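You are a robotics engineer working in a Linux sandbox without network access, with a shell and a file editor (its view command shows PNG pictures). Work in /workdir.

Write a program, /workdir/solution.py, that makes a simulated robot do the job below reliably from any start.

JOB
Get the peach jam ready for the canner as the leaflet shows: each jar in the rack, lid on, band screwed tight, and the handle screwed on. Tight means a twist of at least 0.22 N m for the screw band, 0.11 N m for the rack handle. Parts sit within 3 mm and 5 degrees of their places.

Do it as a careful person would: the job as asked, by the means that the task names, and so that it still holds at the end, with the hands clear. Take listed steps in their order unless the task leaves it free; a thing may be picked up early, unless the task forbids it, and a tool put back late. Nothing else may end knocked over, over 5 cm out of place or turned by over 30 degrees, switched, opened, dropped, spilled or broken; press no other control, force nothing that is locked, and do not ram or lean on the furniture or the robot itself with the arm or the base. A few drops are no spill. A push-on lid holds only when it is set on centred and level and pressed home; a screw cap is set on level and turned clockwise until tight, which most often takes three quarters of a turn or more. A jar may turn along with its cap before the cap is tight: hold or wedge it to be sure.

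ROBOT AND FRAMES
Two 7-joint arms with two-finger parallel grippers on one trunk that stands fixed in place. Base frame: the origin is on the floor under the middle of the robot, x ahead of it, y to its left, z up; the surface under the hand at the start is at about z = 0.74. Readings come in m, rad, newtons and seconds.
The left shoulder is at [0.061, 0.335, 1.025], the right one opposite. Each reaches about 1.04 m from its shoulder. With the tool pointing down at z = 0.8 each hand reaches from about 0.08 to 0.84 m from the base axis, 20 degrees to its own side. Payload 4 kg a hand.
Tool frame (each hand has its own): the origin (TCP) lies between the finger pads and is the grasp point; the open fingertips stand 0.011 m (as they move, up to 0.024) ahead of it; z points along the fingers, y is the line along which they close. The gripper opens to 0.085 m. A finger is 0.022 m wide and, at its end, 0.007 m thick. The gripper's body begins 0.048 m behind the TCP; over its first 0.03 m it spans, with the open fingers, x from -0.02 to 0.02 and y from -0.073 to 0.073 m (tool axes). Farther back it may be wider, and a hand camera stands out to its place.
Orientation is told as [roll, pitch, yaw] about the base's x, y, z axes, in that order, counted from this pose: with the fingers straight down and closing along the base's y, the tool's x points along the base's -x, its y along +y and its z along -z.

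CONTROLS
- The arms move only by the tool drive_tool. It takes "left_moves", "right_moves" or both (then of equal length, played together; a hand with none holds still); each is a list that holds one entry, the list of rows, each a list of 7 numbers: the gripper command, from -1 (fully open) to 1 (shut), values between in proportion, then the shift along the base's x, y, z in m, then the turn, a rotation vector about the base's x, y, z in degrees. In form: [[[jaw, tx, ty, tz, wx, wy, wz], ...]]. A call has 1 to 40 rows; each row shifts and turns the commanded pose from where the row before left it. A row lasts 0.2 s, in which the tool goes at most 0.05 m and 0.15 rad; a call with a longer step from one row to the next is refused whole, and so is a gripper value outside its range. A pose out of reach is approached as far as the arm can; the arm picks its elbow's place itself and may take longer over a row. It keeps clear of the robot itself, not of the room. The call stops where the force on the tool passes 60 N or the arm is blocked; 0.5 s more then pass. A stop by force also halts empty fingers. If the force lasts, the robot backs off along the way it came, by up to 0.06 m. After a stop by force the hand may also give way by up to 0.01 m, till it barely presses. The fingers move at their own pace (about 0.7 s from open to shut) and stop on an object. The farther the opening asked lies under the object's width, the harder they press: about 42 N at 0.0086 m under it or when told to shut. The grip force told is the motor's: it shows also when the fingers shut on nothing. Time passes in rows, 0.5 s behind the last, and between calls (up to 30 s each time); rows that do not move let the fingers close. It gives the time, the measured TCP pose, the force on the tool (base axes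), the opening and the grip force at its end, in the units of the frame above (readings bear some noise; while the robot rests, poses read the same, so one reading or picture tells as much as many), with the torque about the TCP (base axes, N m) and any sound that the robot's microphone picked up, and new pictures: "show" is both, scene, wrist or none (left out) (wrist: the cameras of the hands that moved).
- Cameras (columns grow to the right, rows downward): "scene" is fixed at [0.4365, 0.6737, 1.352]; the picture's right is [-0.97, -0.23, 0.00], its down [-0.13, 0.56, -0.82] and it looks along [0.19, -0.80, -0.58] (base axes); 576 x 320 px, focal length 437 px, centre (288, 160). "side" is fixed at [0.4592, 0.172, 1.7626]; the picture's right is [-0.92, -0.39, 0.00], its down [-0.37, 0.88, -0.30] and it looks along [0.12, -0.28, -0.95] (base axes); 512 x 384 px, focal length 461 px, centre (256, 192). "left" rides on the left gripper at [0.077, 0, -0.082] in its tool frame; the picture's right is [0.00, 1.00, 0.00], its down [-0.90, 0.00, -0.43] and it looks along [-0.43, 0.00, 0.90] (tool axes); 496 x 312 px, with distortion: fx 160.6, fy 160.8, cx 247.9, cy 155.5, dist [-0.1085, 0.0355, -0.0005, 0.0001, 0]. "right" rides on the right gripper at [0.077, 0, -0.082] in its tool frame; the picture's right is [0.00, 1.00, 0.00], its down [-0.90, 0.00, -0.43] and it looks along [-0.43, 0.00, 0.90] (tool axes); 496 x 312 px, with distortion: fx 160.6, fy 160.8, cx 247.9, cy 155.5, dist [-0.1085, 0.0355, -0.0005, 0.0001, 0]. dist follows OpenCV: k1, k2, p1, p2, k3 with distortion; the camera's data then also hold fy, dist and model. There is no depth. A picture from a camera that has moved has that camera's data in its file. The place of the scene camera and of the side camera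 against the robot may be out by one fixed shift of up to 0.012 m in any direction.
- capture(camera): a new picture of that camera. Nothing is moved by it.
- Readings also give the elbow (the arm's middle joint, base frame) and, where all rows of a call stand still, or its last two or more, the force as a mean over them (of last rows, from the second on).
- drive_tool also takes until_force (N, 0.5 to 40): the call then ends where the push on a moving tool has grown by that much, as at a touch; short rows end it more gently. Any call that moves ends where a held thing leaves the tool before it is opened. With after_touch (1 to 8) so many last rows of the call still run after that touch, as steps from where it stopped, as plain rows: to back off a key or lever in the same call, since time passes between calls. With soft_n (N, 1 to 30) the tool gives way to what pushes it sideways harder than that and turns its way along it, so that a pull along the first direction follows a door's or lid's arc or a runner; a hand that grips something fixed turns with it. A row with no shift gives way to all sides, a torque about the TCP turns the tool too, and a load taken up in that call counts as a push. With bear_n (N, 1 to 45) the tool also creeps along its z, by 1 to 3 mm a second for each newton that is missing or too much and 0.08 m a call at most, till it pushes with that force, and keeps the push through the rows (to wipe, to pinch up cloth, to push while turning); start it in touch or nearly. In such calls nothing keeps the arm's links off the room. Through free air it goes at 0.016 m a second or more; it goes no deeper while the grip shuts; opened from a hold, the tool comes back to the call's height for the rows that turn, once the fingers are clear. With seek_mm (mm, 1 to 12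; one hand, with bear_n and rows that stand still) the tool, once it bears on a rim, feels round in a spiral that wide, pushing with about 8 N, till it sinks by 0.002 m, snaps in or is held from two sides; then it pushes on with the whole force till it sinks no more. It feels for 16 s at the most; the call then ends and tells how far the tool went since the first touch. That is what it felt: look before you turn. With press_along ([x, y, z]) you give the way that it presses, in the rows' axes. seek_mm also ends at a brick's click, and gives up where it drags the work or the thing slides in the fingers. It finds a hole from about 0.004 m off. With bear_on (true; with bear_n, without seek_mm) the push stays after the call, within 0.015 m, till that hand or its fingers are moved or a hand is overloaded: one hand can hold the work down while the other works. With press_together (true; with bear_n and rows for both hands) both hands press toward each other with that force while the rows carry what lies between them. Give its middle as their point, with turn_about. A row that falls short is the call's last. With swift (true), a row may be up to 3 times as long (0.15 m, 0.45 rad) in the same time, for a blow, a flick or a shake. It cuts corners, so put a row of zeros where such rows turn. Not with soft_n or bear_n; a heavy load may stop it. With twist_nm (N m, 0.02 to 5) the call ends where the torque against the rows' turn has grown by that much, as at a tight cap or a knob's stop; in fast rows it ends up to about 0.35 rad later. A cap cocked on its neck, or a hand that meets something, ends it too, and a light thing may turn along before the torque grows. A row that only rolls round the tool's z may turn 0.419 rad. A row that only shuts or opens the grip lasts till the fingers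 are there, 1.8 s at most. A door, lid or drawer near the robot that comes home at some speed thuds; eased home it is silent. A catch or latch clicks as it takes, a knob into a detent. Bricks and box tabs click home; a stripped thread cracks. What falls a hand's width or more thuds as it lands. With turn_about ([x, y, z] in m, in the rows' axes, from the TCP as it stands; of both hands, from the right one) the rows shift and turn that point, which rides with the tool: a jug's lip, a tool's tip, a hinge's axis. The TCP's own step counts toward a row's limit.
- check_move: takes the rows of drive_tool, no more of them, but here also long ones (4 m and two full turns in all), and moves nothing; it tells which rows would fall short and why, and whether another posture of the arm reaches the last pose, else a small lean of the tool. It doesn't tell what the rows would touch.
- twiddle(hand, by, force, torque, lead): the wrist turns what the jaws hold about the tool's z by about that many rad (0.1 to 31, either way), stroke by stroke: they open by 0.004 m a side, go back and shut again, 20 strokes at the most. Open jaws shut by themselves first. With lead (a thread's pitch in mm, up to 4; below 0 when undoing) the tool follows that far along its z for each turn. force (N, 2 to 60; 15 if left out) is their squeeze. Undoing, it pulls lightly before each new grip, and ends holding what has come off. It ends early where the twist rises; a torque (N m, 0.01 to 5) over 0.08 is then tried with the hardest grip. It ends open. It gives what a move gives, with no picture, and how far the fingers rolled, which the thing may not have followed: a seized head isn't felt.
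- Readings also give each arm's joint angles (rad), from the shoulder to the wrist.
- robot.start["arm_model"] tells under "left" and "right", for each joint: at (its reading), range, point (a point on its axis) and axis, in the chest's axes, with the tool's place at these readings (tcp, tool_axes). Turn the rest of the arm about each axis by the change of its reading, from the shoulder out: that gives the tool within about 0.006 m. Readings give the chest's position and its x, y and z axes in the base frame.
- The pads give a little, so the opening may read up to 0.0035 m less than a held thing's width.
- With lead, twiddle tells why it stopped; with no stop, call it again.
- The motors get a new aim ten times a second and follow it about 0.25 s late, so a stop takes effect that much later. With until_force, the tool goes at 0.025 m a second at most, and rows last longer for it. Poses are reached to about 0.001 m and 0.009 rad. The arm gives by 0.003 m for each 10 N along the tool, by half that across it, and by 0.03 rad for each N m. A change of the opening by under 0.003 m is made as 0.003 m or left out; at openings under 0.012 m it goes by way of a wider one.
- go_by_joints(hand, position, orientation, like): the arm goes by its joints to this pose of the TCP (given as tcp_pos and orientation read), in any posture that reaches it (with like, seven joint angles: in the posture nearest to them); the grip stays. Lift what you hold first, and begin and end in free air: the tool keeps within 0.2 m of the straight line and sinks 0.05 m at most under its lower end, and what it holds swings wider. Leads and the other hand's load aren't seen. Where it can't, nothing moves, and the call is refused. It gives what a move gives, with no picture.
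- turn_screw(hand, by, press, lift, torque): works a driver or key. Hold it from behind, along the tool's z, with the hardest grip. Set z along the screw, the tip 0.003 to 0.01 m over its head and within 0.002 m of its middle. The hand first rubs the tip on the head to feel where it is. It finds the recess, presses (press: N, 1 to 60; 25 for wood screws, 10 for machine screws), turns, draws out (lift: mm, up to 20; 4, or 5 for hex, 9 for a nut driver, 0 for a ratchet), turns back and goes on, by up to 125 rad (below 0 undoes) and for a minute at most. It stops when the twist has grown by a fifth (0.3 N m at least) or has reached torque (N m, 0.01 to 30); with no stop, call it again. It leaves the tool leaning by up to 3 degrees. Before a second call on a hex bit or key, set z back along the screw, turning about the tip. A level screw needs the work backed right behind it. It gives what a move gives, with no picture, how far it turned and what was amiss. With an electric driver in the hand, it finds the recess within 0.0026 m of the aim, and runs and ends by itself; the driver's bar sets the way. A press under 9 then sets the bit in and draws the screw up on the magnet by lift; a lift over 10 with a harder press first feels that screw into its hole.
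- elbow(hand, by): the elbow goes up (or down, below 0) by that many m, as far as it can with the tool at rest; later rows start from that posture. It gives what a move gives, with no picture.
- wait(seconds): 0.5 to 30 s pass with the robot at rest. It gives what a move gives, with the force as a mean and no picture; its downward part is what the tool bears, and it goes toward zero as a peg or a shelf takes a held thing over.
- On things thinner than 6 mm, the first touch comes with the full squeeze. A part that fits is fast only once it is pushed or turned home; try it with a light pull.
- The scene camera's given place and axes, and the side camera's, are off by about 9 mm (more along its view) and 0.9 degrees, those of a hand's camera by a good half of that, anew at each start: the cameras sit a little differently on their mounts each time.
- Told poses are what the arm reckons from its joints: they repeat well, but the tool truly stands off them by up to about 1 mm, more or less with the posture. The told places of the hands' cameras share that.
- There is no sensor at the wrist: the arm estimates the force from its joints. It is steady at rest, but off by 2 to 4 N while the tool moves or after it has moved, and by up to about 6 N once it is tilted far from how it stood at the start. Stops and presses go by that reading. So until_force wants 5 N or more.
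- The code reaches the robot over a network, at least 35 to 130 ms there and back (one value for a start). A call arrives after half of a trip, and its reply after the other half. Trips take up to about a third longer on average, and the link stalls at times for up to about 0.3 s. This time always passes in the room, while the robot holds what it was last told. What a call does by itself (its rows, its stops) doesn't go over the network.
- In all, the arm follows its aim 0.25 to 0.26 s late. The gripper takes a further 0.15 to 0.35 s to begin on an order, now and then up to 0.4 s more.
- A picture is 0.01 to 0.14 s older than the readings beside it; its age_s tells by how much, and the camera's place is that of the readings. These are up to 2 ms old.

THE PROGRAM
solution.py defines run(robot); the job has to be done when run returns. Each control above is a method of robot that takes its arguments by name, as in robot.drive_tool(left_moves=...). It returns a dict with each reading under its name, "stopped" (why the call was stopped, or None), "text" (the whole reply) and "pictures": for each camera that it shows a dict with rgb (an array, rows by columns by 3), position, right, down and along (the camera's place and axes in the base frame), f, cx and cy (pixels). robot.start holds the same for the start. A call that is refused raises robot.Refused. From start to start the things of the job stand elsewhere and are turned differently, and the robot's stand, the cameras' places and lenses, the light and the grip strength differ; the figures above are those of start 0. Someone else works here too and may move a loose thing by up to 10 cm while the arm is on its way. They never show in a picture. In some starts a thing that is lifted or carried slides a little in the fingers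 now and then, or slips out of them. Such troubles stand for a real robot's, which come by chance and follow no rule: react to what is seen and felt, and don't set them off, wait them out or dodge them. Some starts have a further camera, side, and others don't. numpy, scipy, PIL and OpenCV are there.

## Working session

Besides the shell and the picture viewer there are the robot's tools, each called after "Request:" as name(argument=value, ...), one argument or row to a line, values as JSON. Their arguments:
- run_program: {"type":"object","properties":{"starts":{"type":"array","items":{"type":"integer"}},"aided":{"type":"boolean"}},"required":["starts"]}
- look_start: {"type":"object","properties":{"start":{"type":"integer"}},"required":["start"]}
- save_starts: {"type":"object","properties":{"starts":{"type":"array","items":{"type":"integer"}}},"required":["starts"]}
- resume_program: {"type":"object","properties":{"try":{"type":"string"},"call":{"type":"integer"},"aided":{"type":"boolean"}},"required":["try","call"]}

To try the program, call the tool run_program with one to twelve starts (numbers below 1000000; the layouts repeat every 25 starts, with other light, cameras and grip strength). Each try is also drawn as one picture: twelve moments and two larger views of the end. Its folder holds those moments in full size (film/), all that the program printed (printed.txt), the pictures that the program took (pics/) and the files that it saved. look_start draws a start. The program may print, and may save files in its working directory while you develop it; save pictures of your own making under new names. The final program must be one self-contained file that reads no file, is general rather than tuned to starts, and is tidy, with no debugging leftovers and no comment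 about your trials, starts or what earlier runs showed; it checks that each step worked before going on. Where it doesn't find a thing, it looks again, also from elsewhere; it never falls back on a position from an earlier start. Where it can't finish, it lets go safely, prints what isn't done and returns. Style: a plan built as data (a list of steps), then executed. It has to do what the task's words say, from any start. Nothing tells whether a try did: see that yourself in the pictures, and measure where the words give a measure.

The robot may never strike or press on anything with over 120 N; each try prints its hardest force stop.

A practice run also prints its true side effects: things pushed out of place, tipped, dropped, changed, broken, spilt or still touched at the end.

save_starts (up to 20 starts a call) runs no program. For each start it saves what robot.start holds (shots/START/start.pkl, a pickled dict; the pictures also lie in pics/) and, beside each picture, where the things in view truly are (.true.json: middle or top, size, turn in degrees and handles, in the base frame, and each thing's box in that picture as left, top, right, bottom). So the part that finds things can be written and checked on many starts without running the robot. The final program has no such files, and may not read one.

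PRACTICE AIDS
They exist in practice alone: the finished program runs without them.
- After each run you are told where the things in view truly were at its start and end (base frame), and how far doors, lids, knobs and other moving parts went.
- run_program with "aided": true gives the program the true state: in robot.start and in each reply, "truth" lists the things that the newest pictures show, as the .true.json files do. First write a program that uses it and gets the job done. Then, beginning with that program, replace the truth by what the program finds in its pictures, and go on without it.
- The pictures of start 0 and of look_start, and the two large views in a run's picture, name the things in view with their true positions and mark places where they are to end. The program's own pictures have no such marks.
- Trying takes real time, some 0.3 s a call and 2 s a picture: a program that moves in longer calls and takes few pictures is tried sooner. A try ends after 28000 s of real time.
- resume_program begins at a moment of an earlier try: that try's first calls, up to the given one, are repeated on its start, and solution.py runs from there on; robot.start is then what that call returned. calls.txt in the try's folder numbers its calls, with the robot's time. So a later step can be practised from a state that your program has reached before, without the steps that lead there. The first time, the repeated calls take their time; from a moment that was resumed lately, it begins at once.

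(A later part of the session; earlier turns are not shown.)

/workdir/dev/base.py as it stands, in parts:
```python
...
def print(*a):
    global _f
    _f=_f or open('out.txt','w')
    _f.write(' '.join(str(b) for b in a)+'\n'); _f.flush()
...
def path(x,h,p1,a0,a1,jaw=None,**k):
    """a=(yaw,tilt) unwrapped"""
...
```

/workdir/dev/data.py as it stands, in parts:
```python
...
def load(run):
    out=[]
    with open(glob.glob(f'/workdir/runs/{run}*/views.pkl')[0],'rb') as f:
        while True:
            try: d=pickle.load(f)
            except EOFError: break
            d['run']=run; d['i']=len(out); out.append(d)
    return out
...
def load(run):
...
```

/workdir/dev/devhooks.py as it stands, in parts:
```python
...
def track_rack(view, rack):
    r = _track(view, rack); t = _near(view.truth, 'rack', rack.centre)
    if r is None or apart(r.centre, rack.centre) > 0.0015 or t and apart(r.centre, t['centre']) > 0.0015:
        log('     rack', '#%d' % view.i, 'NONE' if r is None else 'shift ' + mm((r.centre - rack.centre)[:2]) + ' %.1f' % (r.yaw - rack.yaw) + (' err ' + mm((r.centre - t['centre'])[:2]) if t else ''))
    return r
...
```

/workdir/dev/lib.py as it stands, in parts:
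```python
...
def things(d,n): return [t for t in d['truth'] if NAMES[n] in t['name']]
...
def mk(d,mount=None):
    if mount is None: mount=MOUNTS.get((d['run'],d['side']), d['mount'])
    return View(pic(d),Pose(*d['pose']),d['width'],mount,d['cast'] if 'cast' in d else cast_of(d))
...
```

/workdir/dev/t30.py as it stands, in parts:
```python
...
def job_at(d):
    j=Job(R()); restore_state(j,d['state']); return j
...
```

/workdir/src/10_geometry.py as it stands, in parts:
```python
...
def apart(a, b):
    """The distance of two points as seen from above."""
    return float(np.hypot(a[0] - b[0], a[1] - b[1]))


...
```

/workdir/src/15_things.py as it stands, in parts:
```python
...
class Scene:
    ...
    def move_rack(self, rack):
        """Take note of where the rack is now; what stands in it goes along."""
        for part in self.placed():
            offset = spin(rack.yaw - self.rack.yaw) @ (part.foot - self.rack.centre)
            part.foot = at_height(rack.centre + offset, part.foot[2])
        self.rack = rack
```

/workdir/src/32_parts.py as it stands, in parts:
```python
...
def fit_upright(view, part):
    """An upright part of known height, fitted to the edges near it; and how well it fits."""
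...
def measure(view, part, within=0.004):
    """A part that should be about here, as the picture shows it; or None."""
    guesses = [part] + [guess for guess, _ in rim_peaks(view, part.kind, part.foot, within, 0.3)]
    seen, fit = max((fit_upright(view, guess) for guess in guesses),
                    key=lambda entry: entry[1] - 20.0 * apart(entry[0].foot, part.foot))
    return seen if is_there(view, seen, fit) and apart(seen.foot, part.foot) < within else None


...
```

```bash
cd /workdir && for d in runs/034_*; do echo $(basename $d) $(grep -h "twist " $d/out.txt | grep -v wrist | awk '{print $2}' | tr '\n' ' ') '|' $(grep -h "fingers rolled" $d/out.txt | awk '{print $NF}' | tr '\n' ' '); done; grep -h -B2 -A2 TROUBLE runs/034_*/out.txt | cut -c1-200; grep -hE "thud|crack|click|sound" runs/034_*/out.txt | head
```

```text
034_start111 0.51 0.53 0.47 0.53 | 7.994 7.994 2.635
034_start131 0.43 0.49 0.42 0.47 | 7.994 7.994 2.845
034_start27 0.52 0.42 0.44 0.42 | 7.994 7.994 2.129
034_start32 0.37 0.49 0.45 0.34 0.49 0.46 | 7.994 7.994 2.356
034_start34 0.44 0.46 0.4 0.25 0.49 | 7.994 7.994 2.129
034_start35 0.41 0.43 0.56 0.46 | 7.994 7.994 3.002
034_start42 0.42 0.47 0.47 0.44 | 7.994 7.994 2.67
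034_start45 0.42 0.44 0.45 0.45 | 7.994 7.994 2.129
034_start48 0.52 0.47 0.43 0.45 | 7.994 7.994 2.129
034_start75 0.42 0.4 0.33 0.54 0.42 | 7.994 7.994 2.67
     measure see_part #98 band 0.03 NONE, prior err [28.2 59.6 0.0] lean 0/0
     measure see_part #99 band 0.02 NONE, prior err [28.2 59.6 0.0] lean 0/0
TROUBLE call 413 the band is not where it was [('fill', 1664), ('pick', 1554), ('see_part', 1544)]
     right t 650.0 [ 0.7526 -0.0792  0.8353] [-190.    -9.1   -0.3] F [ 0.5 -0.3 -0.2] T [0.   0.11 0.04] w 0.0713 0.0 j [ 0.4  1.2  0.2  0.6 -0.1  1.3 -0.5]
     measure review #101 jar 0.53 NONE, prior err [0.3 1.0 0.0] lean 0/0
--
     take left [607.9 242.3 744.0] [170.  -9.   0.] w 0.0549
   ! 67 stopped in row 4 (left hand): the held thing left the tool; the commanded pose is now the measured one
TROUBLE call 67 the jar has slipped from the left hand [('fill', 1664), ('set_down', 1627), ('see_seat', 1575), ('look_from', 1340), ('travel', 1307), ('check_load', 546)]
     left t 138.0 [0.6108 0.2033 0.8861] [169.7  -8.9  -0.1] F [ 1.4  1.9 -0.7] T [-0.4   0.1   0.02] w 0.0364 0.1 j [ 0.4  0.6  0.3  1.5 -0.2  0.9  0.1]
     rack #20 shift [1.0 -1.5] -0.1 err [1.0 -1.5]
--
     measure see_part #94 band 0.03 NONE, prior err [39.8 42.0 0.0] lean 0/0
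     measure see_part #95 band 0.09 NONE, prior err [39.8 42.0 0.0] lean 0/0
TROUBLE call 396 the band is not where it was [('fill', 1664), ('pick', 1554), ('see_part', 1544)]
     right t 609.8 [ 0.7556 -0.3042  0.8337] [-170.2    0.1    0. ] F [1.5 0.7 1.6] T [-0.12  0.23 -0.05] w 0.0713 0.2 j [ 0.1  1.2  0.1  0.6 -0.1  1.4  0.2]
     measure review #97 jar 0.70 NONE, prior err [-0.5 0.2 0.0] lean 0/0
```

```bash
cd /workdir && grep -n "rack #" runs/034_start27/out.txt | head -5; cd dev && python3 - <<'E'
from lib import *
D=load('034_start27'); last=None
for d in D:
    t=things(d,'rack')
    if t and (last is None or apart(np.array(t[0]['centre']),last)>0.003):
        last=np.array(t[0]['centre']); print(d['i'],d['step'],d['tag'],d['t'],last)
E
grep -h "twist " ../runs/034_start34/out.txt ../runs/034_start75/out.txt | cut -c1-220
```

```text
91:     rack #73 shift [-0.2 -0.6] 0.1 err [0.1 -1.6]
186:     rack #110 shift [-0.1 2.2] 0.2 err [0.8 1.0]
0 2 find the rack look_from<overview<find_rack<g 20.1 [0.723 0.071 0.757]
1 3 check the left hand's camera look_from<calibrate<g<carry_out 23.0 [0.664 0.08  0.757]
17 6 draw the rack within reach draw_rack<g<carry_out<carry_out 111.7 [0.628 0.081 0.757]
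97 20 screw the near left band down look_from<see_band<g<run_down 633.9 [0.631 0.081 0.757]
     twist 0.44 [0.02 0.25 0.47 0.47] [0.06 0.32 0.42 0.47] fN 29.5 99.0 rel 289.0 rack -88.0
     twist 0.46 [0.05 0.33 0.45 0.5 ] [0.08 0.4  0.47 0.51] fN 29.8 162.0 rel 120.0 rack -88.0
     twist 0.4 [-0.01  0.25  0.3   0.42] [0.  0.3 0.5 0.6] fN 29.5 139.0 rel 184.0 rack -88.0
     twist 0.25 [-0.09  0.18  0.11  0.18  0.09  0.05  0.21  0.11  0.07] [-0.07  0.23  0.4   0.47  0.33  0.3   0.3   0.1   0.1 ] fN 27.8 164.0 rel 252.0 rack -89.0
     twist 0.49 [0.07 0.41 0.43] [0.03 0.57 0.57] fN 29.7 163.0 rel 252.0 rack -89.0
   ! 637 stopped: the twist at the wrist rose to the torque asked for
     twist 0.42 [-0.08  0.21  0.37  0.42] [-0.05  0.28  0.47  0.71] fN 28.7 108.0 rel 170.0 rack -91.0
     twist 0.4 [-0.01  0.22 -0.05  0.01  0.06  0.28  0.27  0.29] [0.   0.32 0.07 0.17 0.3  0.43 0.53 0.6 ] fN 27.7 83.0 rel 237.0 rack -91.0
     twist 0.33 [-0.07  0.25  0.35  0.28  0.27  0.3   0.4   0.38  0.47] [0.   0.3  0.37 0.25 0.23 0.19 0.25 0.29 0.35] fN 28.2 153.0 rel 138.0 rack -91.0
     twist 0.54 [0.01 0.65 0.61] [0.   0.47 0.47] fN 29.1 152.0 rel 138.0 rack -91.0
     twist 0.42 [-0.03  0.12  0.23  0.27  0.38  0.44  0.44] [0.   0.26 0.3  0.37 0.4  0.47 0.4 ] fN 28.6 157.0 rel 163.0 rack -91.0
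   ! 702 stopped: the twist at the wrist rose to the torque asked for
```

```bash
cd /workdir && for d in runs/02[3-9]_* runs/03[0-24]_*; do grep -H "^Trouble" $d/printed.txt 2>/dev/null | uniq | sed 's/runs\///; s/\/printed.txt//'; done | cut -c1-150 | head -70; ls -d runs/02[3-9]_* runs/03[0-24]_* | wc -l
```

```text
024_start0:Trouble in 'set the far left lid in its place': the lid is not where it was.
024_start0:Trouble in 'set the far right lid in its place': the lid is not where it was.
024_start0:Trouble in 'set the far left band on its jar': the band is not where it was.
024_start1:Trouble in 'screw the far left band down': the band is not to be seen on its jar.
024_start2:Trouble in 'set the far right jar in its place': the left hand does not get to its pose.
024_start2:Trouble in 'lay the handle ready': no hand gets at the handle.
024_start22:Trouble in 'set the near left lid in its place': there is no room to set the lid down.
024_start22:Trouble in 'lay the handle ready': no hand gets at the handle.
024_start22:Trouble in 'lay the handle ready': the fingers met something on their way round the handle.
024_start22:Trouble in 'screw the handle on': the left hand does not get to its pose.
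024_start3:Trouble in 'set the far right band on its jar': the band is not between the fingers.
024_start3:Trouble in 'screw the far right band down': the right hand does not get to its pose.
024_start3:Trouble in 'set the near right band on its jar': the right hand does not get to its pose.
024_start3:Trouble in 'set the near right band on its jar': no band is to be seen.
027_start11:Trouble in 'check the left hand's camera': the views of the rack do not agree.
027_start11:Trouble in 'set the far left lid in its place': the fingers met something on their way round the lid.
027_start12:Trouble in 'set the far left band on its jar': the band is not where it was.
027_start16:Trouble in 'screw the handle on': the right hand does not get to its pose.
027_start17:Trouble in 'set the far right jar in its place': the jar does not sit in its place.
027_start20:Trouble in 'check the left hand's camera': the views of the rack do not agree.
027_start21:Trouble in 'set the far left lid in its place': the fingers met something on their way round the lid.
027_start21:Trouble in 'set the near left band on its jar': the band does not go down into its place.
027_start5:Trouble in 'set the far left band on its jar': the band is not between the fingers.
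027_start5:Trouble in 'lay the handle ready': the handle has slipped from the right hand.
027_start5:Trouble in 'tighten the near right band': the band does not get tight.
027_start8:Trouble in 'set the far right band on its jar': the fingers met something on their way round the band.
027_start8:Trouble in 'set the far right band on its jar': the band has slipped from the right hand.
027_start8:Trouble in 'set the near left band on its jar': the band has slipped from the right hand.
029_start1:Trouble in 'set the far right jar in its place': the jar has slipped from the left hand.
029_start1:Trouble in 'set the far right jar in its place': the jar is not where it was.
029_start11:Trouble in 'set the far left band on its jar': the band does not sit in its place.
029_start11:Trouble in 'set the far left band on its jar': no lid is to be seen.
029_start12:Trouble in 'set the far right band on its jar': the band does not sit in its place.
029_start16:Trouble in 'set the near left band on its jar': the band does not sit in its place.
029_start18:Trouble in 'set the far left band on its jar': the band does not sit in its place.
029_start5:Trouble in 'set the near right jar in its place': the jar has slipped from the left hand.
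029_start5:Trouble in 'screw the handle on': drive_tool was refused: row 1 steps farther than a row can; nothing moved.
029_start5:Trouble in 'screw the handle on': go_by_joints was refused: it found no way there; nothing moved.
031_start5:Trouble in 'tighten the near right band': the band is not tight yet.
032_start102:Trouble in 'lay the handle ready': the handle has slipped from the right hand.
032_start107:Trouble in 'set the near left band on its jar': the band is not where it was.
032_start111:Trouble in 'lay the handle ready': the handle has slipped from the right hand.
032_start111:Trouble in 'screw the handle on': the handle does not stand on the stud.
032_start111:Trouble in 'screw the handle on': the handle is not to be seen.
032_start113:Trouble in 'set the near left jar in its place': the jar has slipped from the left hand.
032_start125:Trouble in 'set the far left lid in its place': there is no room to set the lid down.
032_start131:Trouble in 'lay the handle ready': the handle has slipped from the right hand.
032_start147:Trouble in 'set the near left band on its jar': the fingers met something on their way round the band.
032_start23:Trouble in 'set the far left lid in its place': there is no room to set the lid down.
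032_start23:Trouble in 'set the far left band on its jar': there is no room to set the band down.
032_start23:Trouble in 'set the far left band on its jar': the right hand does not get to its pose.
032_start23:Trouble in 'screw the handle on': the handle does not go onto the stud.
034_start34:Trouble in 'set the near right band on its jar': the band is not where it was.
034_start42:Trouble in 'set the far left jar in its place': the jar has slipped from the left hand.
034_start75:Trouble in 'set the near left band on its jar': the band is not where it was.
59
```

```bash
cd /workdir/dev && cat > t48.py <<'E'
from t30 import *
E=[];P=[];N=0;R_=[]
for run in sorted(os.path.basename(p) for p in glob.glob('/workdir/runs/034_*')+glob.glob('/workdir/runs/032_*')):
    for d in [d for d in load(run) if 'look_over_rack<mount' in d['tag']][:1]:
        j=job_at(d); v=mk(d,d['mount']); T=things(d,'band')
        before=[s[-1].foot.copy() for s in j.scene.stacks]
        r=track_rack(v,j.scene.rack); j.scene.move_rack(r); out=[]
        for s,b0 in zip(j.scene.stacks,before):
            b=s[-1]; t=np.array(min(T,key=lambda t:apart(t['centre'],b.foot))['centre'])
            if apart(t,b.foot)>0.02: continue
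            seen=measure(v,b,within=0.008)
            P.append(apart(b0,t)); R_.append(apart(b.foot,t))
            if seen is None: N+=1; out.append('NONE'); continue
            E.append(apart(seen.foot,t)); out.append('%.1f/%.1f/%.1f(%.2f)'%(1e3*P[-1],1e3*R_[-1],1e3*E[-1],fit_upright(v,seen)[1]))
        print(run,d['side'],*out)
for n,X in (('stale',P),('by rack',R_),('measured',E)): print(n,np.round(1e3*np.percentile(X,[50,90,100]),1))
print(N)
E
python3 t48.py
```

```text
032_start102 left 2.1/1.8/0.9(0.70) 1.4/1.3/1.5(0.84) NONE 1.8/1.5/0.5(0.68)
032_start103 right 2.4/1.8/1.2(0.77) 1.3/3.0/1.4(0.82) 0.9/1.9/1.3(0.59) 1.7/2.4/1.5(0.66)
032_start107 left 0.2/0.8/0.9(0.76) 1.5/1.9/0.7(0.68) 0.3/1.3/1.3(0.53) 0.6/1.6/1.2(0.67)
032_start110 right 2.0/1.6/0.6(0.72) 0.6/0.9/0.2(0.70) NONE 0.5/1.5/0.4(0.74)
032_start111 right 2.0/3.1/1.6(0.66) 2.6/3.4/1.6(0.85) 2.7/4.2/1.3(0.63) 1.1/3.0/2.3(0.73)
032_start113 right 0.9/1.7/0.8(0.85) 1.5/1.6/0.5(0.87) NONE 1.1/0.3/0.8(0.82)
032_start125 left 0.2/1.8/1.1(0.77) 0.9/2.0/1.0(0.82) 1.1/2.9/0.7(0.72) 0.5/1.8/0.7(0.77)
032_start131 left 1.1/2.7/0.1(0.80) 2.5/3.0/0.9(0.80) NONE 1.5/2.1/1.5(0.79)
032_start145 left 2.0/2.6/1.3(0.75) 0.8/2.0/0.9(0.80) NONE 1.8/2.9/1.0(0.79)
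032_start147 right 0.6/2.0/1.0(0.70) 1.5/2.7/1.2(0.78) 0.7/2.4/0.5(0.71) 0.8/2.4/1.1(0.80)
032_start23 left 0.7/2.1/0.3(0.80) 1.6/1.2/0.6(0.85) NONE 0.9/2.5/0.3(0.75)
032_start24 right 1.6/2.2/0.9(0.75) 1.2/1.0/0.6(0.88) NONE 1.2/1.3/0.2(0.76)
034_start111 right 2.6/4.3/1.2(0.71) 0.6/2.5/1.2(0.77) 2.1/3.2/1.4(0.61) 1.2/2.9/1.4(0.72)
034_start131 right 0.6/2.4/0.5(0.75) 2.0/1.3/1.3(0.77) 2.5/0.6/0.8(0.63) 1.7/0.7/0.9(0.65)
034_start27 right 0.5/1.0/1.3(0.67) 0.7/1.4/1.4(0.78) 0.7/1.3/1.1(0.64) 0.8/1.6/1.7(0.74)
034_start32 right 2.0/0.8/1.1(0.73) 0.4/1.7/1.2(0.79) 0.4/1.2/0.4(0.61) 1.9/3.5/1.7(0.71)
034_start34 left 0.8/2.2/0.4(0.78) 1.0/1.7/0.8(0.74) 0.9/1.0/0.3(0.56) 1.8/3.0/1.2(0.58)
034_start35 right 0.7/1.7/0.3(0.69) 0.4/1.2/0.7(0.74) NONE 0.5/1.2/1.0(0.75)
034_start42 left 1.3/3.4/1.0(0.76) 1.9/0.5/1.3(0.87) NONE 0.5/2.0/2.0(0.73)
034_start45 left 0.9/3.1/0.5(0.76) 1.3/1.1/0.5(0.84) NONE 0.9/2.0/1.3(0.73)
034_start48 left 0.8/0.9/0.1(0.73) 0.1/1.4/0.5(0.85) NONE 1.9/1.4/0.2(0.62)
034_start75 right 2.0/1.2/0.1(0.81) 1.7/2.3/1.2(0.87) NONE 0.6/2.3/0.9(0.75)
stale [1.  2.  2.7]
by rack [1.8 3.  4.3]
measured [1.  1.5 2.3]
12
```

```bash
cd /workdir && ls && cat build.sh && wc -l src/*.py && cat src/10_geometry.py src/15_things.py src/20_arm.py
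```

```text
build.sh
dev
mont.py
pics
runs
shots
solution.py
src
src_bak27
src_bak32
src_bak33
start0
v
#!/bin/bash
cd /workdir
case $1 in
 dev) cat src/[1-6]*.py dev/devtools.py dev/devhooks.py > solution.py;;
 final) cat src/[1-6]*.py > solution.py;;
esac
python3 -c "import runpy;runpy.run_path('/workdir/solution.py')"; rm -f out.txt
   249 src/10_geometry.py
   218 src/15_things.py
   191 src/20_arm.py
   286 src/30_camera.py
   306 src/32_parts.py
   174 src/40_bench.py
   240 src/50_steps.py
   173 src/52_bands.py
   283 src/54_handle.py
    58 src/60_run.py
  2178 total
"""Get four jars of jam ready for the canner: jars into the rack, lids on, bands tight, handle on.

Lengths are in metres and angles in degrees, in the robot's base frame.
"""
from dataclasses import dataclass, field
from functools import lru_cache
from itertools import chain, product

import cv2
import numpy as np
from scipy.optimize import least_squares, minimize
from scipy.spatial.transform import Rotation

UP = np.array([0.0, 0.0, 1.0])


class Trouble(Exception):
    """A step did not work out as it should."""


# ---------------------------------------------------------------------------
# Geometry
# ---------------------------------------------------------------------------

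def unit(vector):
    return vector / np.linalg.norm(vector, axis=-1, keepdims=True)


def heading(angle):
    """The level unit vector that points at this angle from the base's x."""
    return np.array([np.cos(np.radians(angle)), np.sin(np.radians(angle)), 0.0])


def bearing(vector):
    return float(np.degrees(np.arctan2(vector[1], vector[0])))


def wrapped(angle, period=360.0):
    return (angle + period / 2) % period - period / 2


def apart(a, b):
    """The distance of two points as seen from above."""
    return float(np.hypot(a[0] - b[0], a[1] - b[1]))


def at_height(point, z):
    return np.array([point[0], point[1], z])


def angle_between(a, b):
    return float(np.degrees(np.arccos(np.clip(unit(a) @ unit(b), -1.0, 1.0))))


def across(axis):
    """Two unit vectors square to the axis and to each other."""
    first = unit(np.cross(axis, np.eye(3)[np.argmin(np.abs(axis))]))
    return first, np.cross(axis, first)


def spokes(axis, count):
    """Unit vectors spread evenly round the axis."""
    first, second = across(axis)
    angles = np.arange(count)[:, None] * 2.0 * np.pi / count
    return np.cos(angles) * first + np.sin(angles) * second


def spin(angle):
    """The turn about the vertical, as a matrix."""
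    return Rotation.from_euler("z", angle, degrees=True).as_matrix()


FINGERS_DOWN = np.diag([-1.0, 1.0, -1.0])


@lru_cache(maxsize=20000)
def tool_axes(yaw, tilt=0.0, roll=0.0):
    """The tool's axes: leaning toward its camera by tilt, sideways by roll, then turned by yaw."""
    return Rotation.from_euler("ZXY", [yaw, roll, -tilt], degrees=True).as_matrix() @ FINGERS_DOWN


@dataclass
class Pose:
    """A pose of the tool. The yaw is not wrapped, so it also tells how far the wrist is wound."""
    point: np.ndarray
    yaw: float
    tilt: float = 0.0
    roll: float = 0.0

    @classmethod
    def putting(cls, local, place, yaw, tilt=0.0, roll=0.0):
        """The pose that brings a point, given in the tool's frame, to a place."""
        return cls(place - tool_axes(yaw, tilt, roll) @ np.asarray(local), yaw, tilt, roll)

    @classmethod
    def from_axes(cls, point, axes, near_yaw):
        """The pose with these axes whose yaw lies nearest to near_yaw."""
        yaw, roll, pitch = Rotation.from_matrix(axes @ FINGERS_DOWN).as_euler("ZXY", degrees=True).tolist()
        return cls(point, float(near_yaw + wrapped(yaw - near_yaw)), -pitch, roll)

    @property
    def angles(self):
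        return np.array([self.yaw, self.tilt, self.roll])

    @property
    def axes(self):
        return tool_axes(self.yaw, self.tilt, self.roll)

    def to_base(self, local):
        return self.point + np.asarray(local) @ self.axes.T

    def shifted(self, shift):
        return Pose(self.point + shift, self.yaw, self.tilt, self.roll)

    def raised(self, height):
        return self.shifted(UP * height)

    def raised_to(self, z):
        return self.raised(max(z - self.point[2], 0.0))

    def backed(self, distance):
        return self.shifted(-distance * self.axes[:, 2])

    def tipped(self, angle):
        return Pose(self.point, self.yaw, self.tilt + angle, self.roll)

    def turned(self, angle, centre):
        """This pose after a turn about the vertical through centre."""
        return Pose(centre + spin(angle) @ (self.point - centre), self.yaw + angle, self.tilt, self.roll)


@dataclass
class Box:
    centre: np.ndarray
    half: np.ndarray
    axes: np.ndarray

    @property
    def extent(self):
        return float(np.linalg.norm(self.half))

    def gap(self, points):
        """The signed distance of the nearest of the points."""
        over = np.abs((points - self.centre) @ self.axes) - self.half
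        return float((np.linalg.norm(np.maximum(over, 0.0), axis=1) + np.minimum(over.max(axis=1), 0.0)).min())


@dataclass
class Cylinder:
    centre: np.ndarray
    radius: float
    half: float
    axis: np.ndarray

    @classmethod
    def standing(cls, place, radius, foot, top):
        return cls(at_height(place, (foot + top) / 2), radius, (top - foot) / 2, UP)

    @property
    def extent(self):
        return float(np.hypot(self.radius, self.half))

    def gap(self, points):
        """The signed distance of the nearest of the points."""
        offset = points - self.centre
        along = offset @ self.axis
        out = np.sqrt(np.maximum((offset ** 2).sum(axis=1) - along ** 2, 0.0)) - self.radius
        up = np.abs(along) - self.half
        return float((np.hypot(np.maximum(out, 0.0), np.maximum(up, 0.0))
                      + np.minimum(np.maximum(out, up), 0.0)).min())


# ---------------------------------------------------------------------------
# The hand's shape
# ---------------------------------------------------------------------------

MAX_OPENING = 0.085
FINGER_HALF_WIDTH = 0.011
FINGER_ROOM = 0.014    # how much wider than a part the fingers open round it
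WRIST_BEHIND = 0.31
CAMERA_PLACE = np.array([0.077, 0.0, -0.0815])
CAMERA_AXES = np.array([[0.0, 1.0, 0.0], [-0.9027, 0.0, -0.4303], [-0.4303, 0.0, 0.9027]]).T


def tips_ahead(opening):
    """How far the fingertips stand ahead of the TCP at this opening."""
    return float(np.interp(opening, [0.006, 0.03, 0.05, 0.06, 0.072, 0.085],
                           [0.0241, 0.0234, 0.0209, 0.0188, 0.0155, 0.0106]))


def gripper_spans(opening):
    """The fingers and the palm as boxes in the tool's frame, each as its (x, y, z) ranges."""
    h, tip = opening / 2, tips_ahead(opening)
    finger = [((-0.011, 0.011), (h, h + 0.008), (tip - 0.038, tip)),
              ((-0.014, 0.014), (h, h + 0.018), (tip - 0.052, tip - 0.034)),
              ((-0.014, 0.014), (h + 0.012, h + 0.032), (tip - 0.068, tip - 0.043)),
              ((-0.014, 0.014), (0.03, max(h + 0.032, 0.068)), (-0.09, tip - 0.068))]
    mirrored = [(x, (-y[1], -y[0]), z) for x, y, z in finger]
    return np.array(finger + mirrored + [((-0.02, 0.02), (-0.04, 0.04), (-0.09, -0.046))])


def hand_spans(opening):
    """The gripper's boxes, and those of its knuckles, its plug and the camera."""
    h, tip = opening / 2, tips_ahead(opening)
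    return np.vstack([gripper_spans(opening),
                      [((-0.0195, 0.0195), (h * 0.6, h + 0.014), (tip - 0.06, tip - 0.039)),
                       ((-0.0195, 0.0195), (-h - 0.014, -h * 0.6), (tip - 0.06, tip - 0.039)),
                       ((-0.058, -0.03), (-0.02, 0.02), (-0.112, -0.072)),
                       ((0.03, 0.08), (-0.008, 0.008), (-0.125, -0.09)),
                       ((0.068, 0.1), (-0.014, 0.014), (-0.112, -0.072)),
                       ((0.03, 0.08), (-0.046, 0.046), (-0.165, -0.122))]])


WRIST = Cylinder(np.array([0.0, 0.0, -0.22]), 0.042, 0.135, UP)


@lru_cache(maxsize=64)
def hand_points(opening):
    """Points on the hand's surface, in the tool's frame."""
    clouds = []
    for span in hand_spans(opening):
        pitch = 0.006 if span[2, 1] > 0 else 0.012
        ticks = [np.linspace(lo, hi, int(np.ceil((hi - lo) / pitch)) + 1) for lo, hi in span]
        grid = np.stack(np.meshgrid(*ticks), axis=-1).reshape(-1, 3)
        clouds.append(grid[((grid == span[:, 0]) | (grid == span[:, 1])).any(axis=1)])
    clouds.append([WRIST.centre + WRIST.radius * heading(a) + UP * z
                   for a in range(0, 360, 30) for z in np.linspace(-WRIST.half, WRIST.half, 12)])
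    return np.vstack(clouds)


def hand_solids(pose, opening):
    boxes = [Box(pose.to_base(span.mean(axis=1)), np.ptp(span, axis=1) / 2, pose.axes)
             for span in hand_spans(opening)]
    return boxes + [Cylinder(pose.to_base(WRIST.centre), WRIST.radius, WRIST.half, pose.axes[:, 2])]


def room_around(points, solids, enough):
    """The room between the points and the solids, counted up to enough."""
    room = enough
    for solid in solids:
        near = points[((points - solid.centre) ** 2).sum(axis=1) < (solid.extent + max(room, 0.0)) ** 2]
        if len(near):
            room = min(room, solid.gap(near))
    return room


def clearance(pose, opening, solids, enough=0.01):
    """The room between the hand at this pose and the solids."""
    return room_around(pose.to_base(hand_points(round(opening, 3))), solids, enough)


# ---------------------------------------------------------------------------
# The things on the table
# ---------------------------------------------------------------------------

TABLE = 0.74
TRAY_FLOOR = TABLE + 0.004
BOARD_FLOOR = TABLE + 0.008
BOARD_RIM = TABLE + 0.013
PEG_TOP = TABLE + 0.021
RACK_FLOOR = TABLE + 0.009
RING_TOP = TABLE + 0.033
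BOSS_TOP = TABLE + 0.021
STUD_TOP = TABLE + 0.033
JAR_TOP = RACK_FLOOR + 0.062


@dataclass(frozen=True)
class Kind:
    """A kind of part: a stack of cylinders, each as (radius, from, to) along the axis from its foot."""
    name: str
    profile: tuple
    width: float          # where the fingers take it
    grip_height: float    # of the fingertips over its foot
    squeeze: float        # how far under its width the jaws are sent
    seat: float           # the height of its foot when it has been set in its place

    @property
    def height(self):
        return self.profile[-1][2]

    @property
    def opening(self):
        return self.width + FINGER_ROOM


JAR = Kind("jar", ((0.028, 0.0, 0.062),), 0.056, 0.03, 0.02, RACK_FLOOR)
LID = Kind("lid", ((0.0255, 0.0, 0.004),), 0.051, -0.002, 0.004, JAR_TOP - 0.002)
BAND = Kind("band", ((0.0285, 0.0, 0.014),), 0.057, 0.002, 0.006, JAR_TOP - 0.004)
STUD = Kind("stud", ((0.003, 0.0, STUD_TOP - BOSS_TOP),), 0.006, 0.0025, 0.006, BOSS_TOP)
HANDLE = Kind("handle", ((0.01, 0.0, 0.003), (0.0065, 0.003, 0.017), (0.003, 0.017, 0.096), (0.016, 0.096, 0.114)),
              0.006, 0.066, 0.01, BOSS_TOP + 0.003)


@dataclass(eq=False)
class Part:
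    kind: Kind
    foot: np.ndarray
    axis: np.ndarray = field(default_factory=UP.copy)

    def along(self, height):
        return self.foot + self.axis * height

    @property
    def top(self):
        return self.along(self.kind.height)

    @property
    def lean(self):
        return angle_between(self.axis, UP)

    def solids(self):
        return [Cylinder(self.along((low + high) / 2), radius, (high - low) / 2, self.axis)
                for radius, low, high in self.kind.profile]

    def points(self):
        """Points on the part's surface."""
        return np.vstack([self.along(height) + radius * spokes(self.axis, 16)
                          for radius, low, high in self.kind.profile
                          for height in np.linspace(low, high, 2 + int((high - low) / 0.012))])

    def in_tool(self, pose):
        return Part(self.kind, (self.foot - pose.point) @ pose.axes, self.axis @ pose.axes)

    def in_base(self, pose):
        return Part(self.kind, pose.to_base(self.foot), pose.axes @ self.axis)

    def upright_at(self, place, yaw):
        """For a part given in the tool's frame: the tool's pose that stands it on a place."""
        tilt = np.degrees(np.arctan2(-self.axis[0], -self.axis[2]))
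        return Pose.putting(self.foot, place, yaw, float(tilt), float(np.degrees(np.arcsin(self.axis[1]))))


@dataclass
class Rack:
    centre: np.ndarray
    yaw: float

    RADIUS = 0.096
    HOLE_RADIUS = 0.0036
    HOLE_CIRCLES = ((0.024, 8), (0.044, 12), (0.064, 20), (0.083, 24))

    def ring(self, slot):
        return self.centre + 0.0594 * heading(self.yaw + 45.0 + 90.0 * slot)

    def holes(self):
        return np.array([self.centre + radius * heading(self.yaw + 360.0 * k / count)
                         for radius, count in self.HOLE_CIRCLES for k in range(count)])

    def rings(self):
        return [Cylinder.standing(self.ring(slot), 0.0325, TABLE, RING_TOP) for slot in range(4)]

    def disc(self):
        return Cylinder.standing(self.centre, self.RADIUS, TABLE, RACK_FLOOR)


@dataclass
class Board:
    centre: np.ndarray
    yaw: float

    HALF = 0.125
    PITCH = 0.078

    def cell(self, ahead, left):
        return self.centre + spin(self.yaw) @ [ahead * self.PITCH, left * self.PITCH, 0.0]

    def pegs(self):
        """Where the lids rest."""
        return [self.cell(ahead, left) for ahead, left in product((-1, 0), (0, 1))]

    def covers(self, point):
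        return bool(np.abs((point - self.centre) @ spin(self.yaw))[:2].max() < self.HALF)

    def floor(self):
        return Box(at_height(self.centre, TABLE), np.array([self.HALF, self.HALF, BOARD_FLOOR - TABLE]), spin(self.yaw))

    def solids(self):
        """The rim, the corner posts, the lids' pegs and the handle's pin."""
        sides = [self.yaw + 90.0 * k for k in range(4)]
        rim = [Box(at_height(self.centre + 0.1225 * heading(side), TABLE),
                   np.array([0.0025, self.HALF, BOARD_RIM - TABLE]), spin(side)) for side in sides]
        posts = [Cylinder.standing(self.centre + 0.1715 * heading(side + 45.0), 0.0045, TABLE, TABLE + 0.026)
                 for side in sides]
        pegs = [Cylinder.standing(peg, 0.013, TABLE, PEG_TOP) for peg in self.pegs()]
        return rim + posts + pegs + [Cylinder.standing(self.cell(1, -1), 0.002, TABLE, PEG_TOP)]


LEAFLET_HALF = 0.21


def leaflet_solid(middle, facing):
    """The leaflet, leaning back from the middle of its lower edge."""
    axes = spin(facing) @ Rotation.from_euler("y", 32.0, degrees=True).as_matrix()
    half = np.array([0.03, LEAFLET_HALF + 0.005, 0.165])
    return Box(middle + axes @ (half * [1.0, 0.0, 1.0]), half, axes)


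class Scene:
    """What is known of the table."""

    def __init__(self):
        self.rack = None
        self.board = None
        self.leaflet = None
        self.loose = []
        self.strays = []
        self.stacks = [[] for _ in range(4)]
        self.mounted = []

    def parts(self, kind):
        return [part for part in self.loose if part.kind is kind]

    def placed(self):
        return [part for stack in self.stacks for part in stack] + self.mounted

    def missing(self, kind):
        """How many parts of this kind are neither in their places nor known to lie about."""
        return (1 if kind is HANDLE else 4) - sum(part.kind is kind for part in self.loose + self.placed())

    def loose_near(self, part):
        """The loose parts that take up some of the same room as this one."""
        return [other for other in self.loose if room_around(part.points(), other.solids(), 0.0) < -0.003
                or apart(part.foot, other.foot) < 0.02]

    def is_open_table(self, point, margin=0.015):
        """Whether a loose thing may lie at this point: on the table, and neither in the rack nor on the leaflet."""
        if self.leaflet:
            ahead, aside, _ = (at_height(point, TABLE) - self.leaflet.centre) @ self.leaflet.axes
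            if ahead > -self.leaflet.half[0] and abs(aside) < self.leaflet.half[1] + 0.05:
                return False
        return 0.3 < point[0] < 1.0 and abs(point[1]) < 0.62 and apart(point, self.rack.centre) > Rack.RADIUS + margin

    def floor_at(self, point):
        if self.rack and apart(point, self.rack.centre) < Rack.RADIUS:
            return RACK_FLOOR
        return BOARD_FLOOR if self.board and self.board.covers(point) else TABLE

    def rest_for(self, kind, point):
        """The height at which a loose part is likely to stand at this point."""
        if kind is LID and self.board and any(apart(point, peg) < 0.016 for peg in self.board.pegs()):
            return PEG_TOP
        return max(self.floor_at(point), TRAY_FLOOR if kind is JAR else TABLE)

    def is_unusual(self, part):
        """Whether this is a lid off the board's pegs, or a handle that stands off its pin."""
        if part.kind is HANDLE:
            return part.lean < 20.0 and not (self.board and apart(part.foot, self.board.cell(1, -1)) < 0.015)
        return part.kind is LID and part.foot[2] < PEG_TOP

    def floors(self):
        table = Box(np.array([0.7, 0.0, TABLE - 0.1]), np.array([0.5, 1.0, 0.1]), np.eye(3))
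        return [table] + ([self.rack.disc()] if self.rack else []) + ([self.board.floor()] if self.board else [])

    def solids(self, but=()):
        parts = self.loose + self.strays + self.placed()
        solids = [solid for part in parts if part not in but for solid in part.solids()]
        solids += self.rack.rings() if self.rack else []
        solids += self.board.solids() if self.board else []
        return solids + ([self.leaflet] if self.leaflet else [])

    def move_rack(self, rack):
        """Take note of where the rack is now; what stands in it goes along."""
        for part in self.placed():
            offset = spin(rack.yaw - self.rack.yaw) @ (part.foot - self.rack.centre)
            part.foot = at_height(rack.centre + offset, part.foot[2])
        self.rack = rack


# ---------------------------------------------------------------------------
# The arms
# ---------------------------------------------------------------------------

ROWS_PER_CALL = 40
ROW_SHIFT = 0.04
ROW_TURN = 7.5
MIDDLE_YAW = 160.0
PRESS_DOWN = dict(bear_n=8.0, press_along=[0.0, 0.0, -1.0])
UPPER_ARM = 0.42
FOREARM = 0.314
ARM_LENGTH = 0.722


def between(start, goal, shift=ROW_SHIFT, turn=ROW_TURN):
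    """Evenly spaced poses that lead from start to goal."""
    way, swing = goal.point - start.point, goal.angles - start.angles
    count = int(np.ceil(max(np.linalg.norm(way) / shift, np.linalg.norm(swing) / turn, 1.0)))
    return [Pose(start.point + way * k / count, *(start.angles + swing * k / count).tolist())
            for k in range(1, count + 1)]


def path_through(corners):
    return [pose for start, goal in zip(corners, corners[1:]) for pose in between(start, goal)]


class Link:
    """The robot's controls, with the newest of each reading."""

    def __init__(self, robot):
        self.robot = robot
        self.readings = dict(robot.start)

    def call(self, control, **arguments):
        try:
            reply = getattr(self.robot, control)(**arguments)
        except self.robot.Refused as refusal:
            raise Trouble(f"{control} was refused: {refusal}") from refusal
        self.readings.update(reply)
        return reply


class Arm:
    def __init__(self, link, side):
        self.link, self.side = link, side
        self.sign = 1.0 if side == "left" else -1.0
        self.shoulder = np.array([0.061, 0.335 * self.sign, 1.025])
        self.home = Pose(np.array([0.47, 0.48 * self.sign, 0.96]), 170.0 * self.sign)
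        self.yaws = [self.sign * yaw for yaw in range(-20, 331, 10)]
        self.winding = self.home.yaw
        self.opening = MAX_OPENING
        self.mount = np.zeros(6)
        self.cast = 0.0
        self.load = None
        self.load_width = 0.0
        self.taken_at = None

    def read(self, name):
        return np.array(self.link.readings[f"{self.side}_{name}"], dtype=float)

    @property
    def pose(self):
        axes = Rotation.from_euler("xyz", self.read("orientation")).as_matrix() @ FINGERS_DOWN
        return Pose.from_axes(self.read("tcp_pos"), axes, self.winding)

    @property
    def width(self):
        return float(self.read("width"))

    def holds(self, width):
        """Whether something of this width keeps the fingers apart."""
        resisted = float(self.read("finger_force")) > 5.0 or self.width > self.opening + 0.002
        return resisted and abs(self.width - width) < 0.0035

    def check_load(self):
        if self.load and not self.holds(self.load_width):
            raise Trouble(f"the {self.load.kind.name} has slipped from the {self.side} hand")

    def points(self):
        """Points on the hand and on what it holds, in the tool's frame."""
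        if self.load:
            return np.vstack([hand_points(self.load_width), self.load.points()])
        return hand_points(round(self.opening, 3))

    def twist_about(self, centre):
        """The torque on the tool about the vertical through centre."""
        return float(self.read("torque")[2] + np.cross(self.pose.point - centre, self.read("wrist_force"))[2])

    def winding_for(self, yaw):
        """The same yaw, wound so that it lies in the middle of the wrist's range."""
        return self.sign * MIDDLE_YAW + wrapped(yaw - self.sign * MIDDLE_YAW)

    def pose_with(self, point, x, z):
        """The pose with these axes, wound so that it lies in the middle of the wrist's range."""
        return Pose.from_axes(point, np.column_stack([x, np.cross(z, x), z]), self.sign * MIDDLE_YAW)

    def overreach(self, pose):
        """How far the pose must be drawn level toward the shoulder (below 0: pushed away) to suit the arm."""
        wrist = pose.backed(WRIST_BEHIND).point - self.shoulder
        farthest = np.sqrt(max(ARM_LENGTH ** 2 - wrist[2] ** 2, 0.0))
        nearest = np.sqrt(max(UPPER_ARM ** 2 - (UPPER_ARM - wrist[2]) ** 2, 0.28 ** 2))
        out = np.hypot(wrist[0], wrist[1])
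        return float(out - np.clip(out, nearest, farthest))

    def wrist_angle(self, pose):
        """About where the last joint stands at this pose, with the elbow up."""
        return 180.0 - self.sign * (pose.yaw - bearing(pose.backed(WRIST_BEHIND).point - self.shoulder))

    def wrist_bend(self, pose):
        """About the angle between the forearm and the tool at this pose, with the elbow up."""
        wrist = pose.backed(WRIST_BEHIND).point - self.shoulder
        span, out = np.linalg.norm(wrist), unit(wrist)
        along = (UPPER_ARM ** 2 - FOREARM ** 2 + span ** 2) / (2.0 * span)
        elbow = out * along + unit(UP - out * out[2]) * np.sqrt(max(UPPER_ARM ** 2 - along ** 2, 0.0))
        return angle_between(wrist - elbow, pose.axes[:, 2])

    def reaches(self, *poses):
        return all(self.overreach(pose) == 0.0 and abs(self.wrist_angle(pose)) < 160.0
                   and self.wrist_bend(pose) < 105.0 for pose in poses)

    def within_reach(self, pose):
        return pose.shifted(-self.overreach(pose) * heading(bearing(pose.backed(WRIST_BEHIND).point - self.shoulder)))

    def call(self, control, about_yaw, **arguments):
        """Use a control that leaves the tool within half a turn of this yaw."""
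        reply = self.link.call(control, **arguments)
        self.winding = about_yaw
        self.winding = self.pose.yaw
        return reply

    def drive(self, poses, **options):
        """Play the rows that lead from each of the poses to the next. Tells why they were stopped, if they were."""
        jaw = float(np.clip(1.0 - 2.0 * self.opening / MAX_OPENING, -1.0, 1.0))
        rows = [[jaw, *(b.point - a.point).tolist(),
                 *Rotation.from_matrix(b.axes @ a.axes.T).as_rotvec(degrees=True).tolist()]
                for a, b in zip(poses, poses[1:])]
        yaws = [pose.yaw for pose in poses]
        options[f"{self.side}_moves"] = [rows]
        return self.call("drive_tool", (min(yaws) + max(yaws)) / 2, **options)["stopped"]

    def follow(self, poses, **options):
        """Lead the tool through the poses. Tells why it was stopped, if it was."""
        for first in range(0, len(poses), ROWS_PER_CALL):
            stopped = self.drive([self.pose, *poses[first:first + ROWS_PER_CALL]], **options)
            if stopped:
                return stopped
        return None

    def go(self, *goals):
        """Move through free air, by way of the goals."""
        stopped = self.follow(path_through([self.pose, *goals]))
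        self.check_load()
        if stopped:
            raise Trouble(f"the {self.side} hand was stopped: {stopped}")

    def is_at(self, goal, shift, turn):
        pose = self.pose
        return np.linalg.norm(pose.point - goal.point) < shift and np.abs(pose.angles - goal.angles).max() < turn

    def go_exactly(self, goal):
        """Move through free air, and correct what is left between the tool and the goal."""
        for allowance in (1.0, 1.0, 1.0, 2.0, 3.0):
            if self.is_at(goal, 0.0005 * allowance, 0.4 * allowance):
                return
            self.go(goal)
        if not self.is_at(goal, 0.003, 2.0):
            raise Trouble(f"the {self.side} hand does not get to its pose")

    def grip(self, opening):
        self.opening = opening
        self.drive([self.pose] * 2)

    def release(self):
        self.load = None
        self.grip(self.load_width + FINGER_ROOM)

    def feel(self, goal, beyond=0.0, force=6.0, pace=0.003):
        """Move slowly to the goal, or on beyond it, up to a touch. Tells how far short of it the tool ends."""
        way = unit(goal.point - self.pose.point)
        for _ in range(2):
            touched = self.follow(between(self.pose, goal.shifted(way * beyond), shift=pace), until_force=force)
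            short = float((goal.point - self.pose.point) @ way)
            if not touched or short < 0.002:
                break
        return short

    def press(self, **options):
        """Bear down on what the tool touches."""
        self.drive([self.pose] * 7, **PRESS_DOWN, **options)
```

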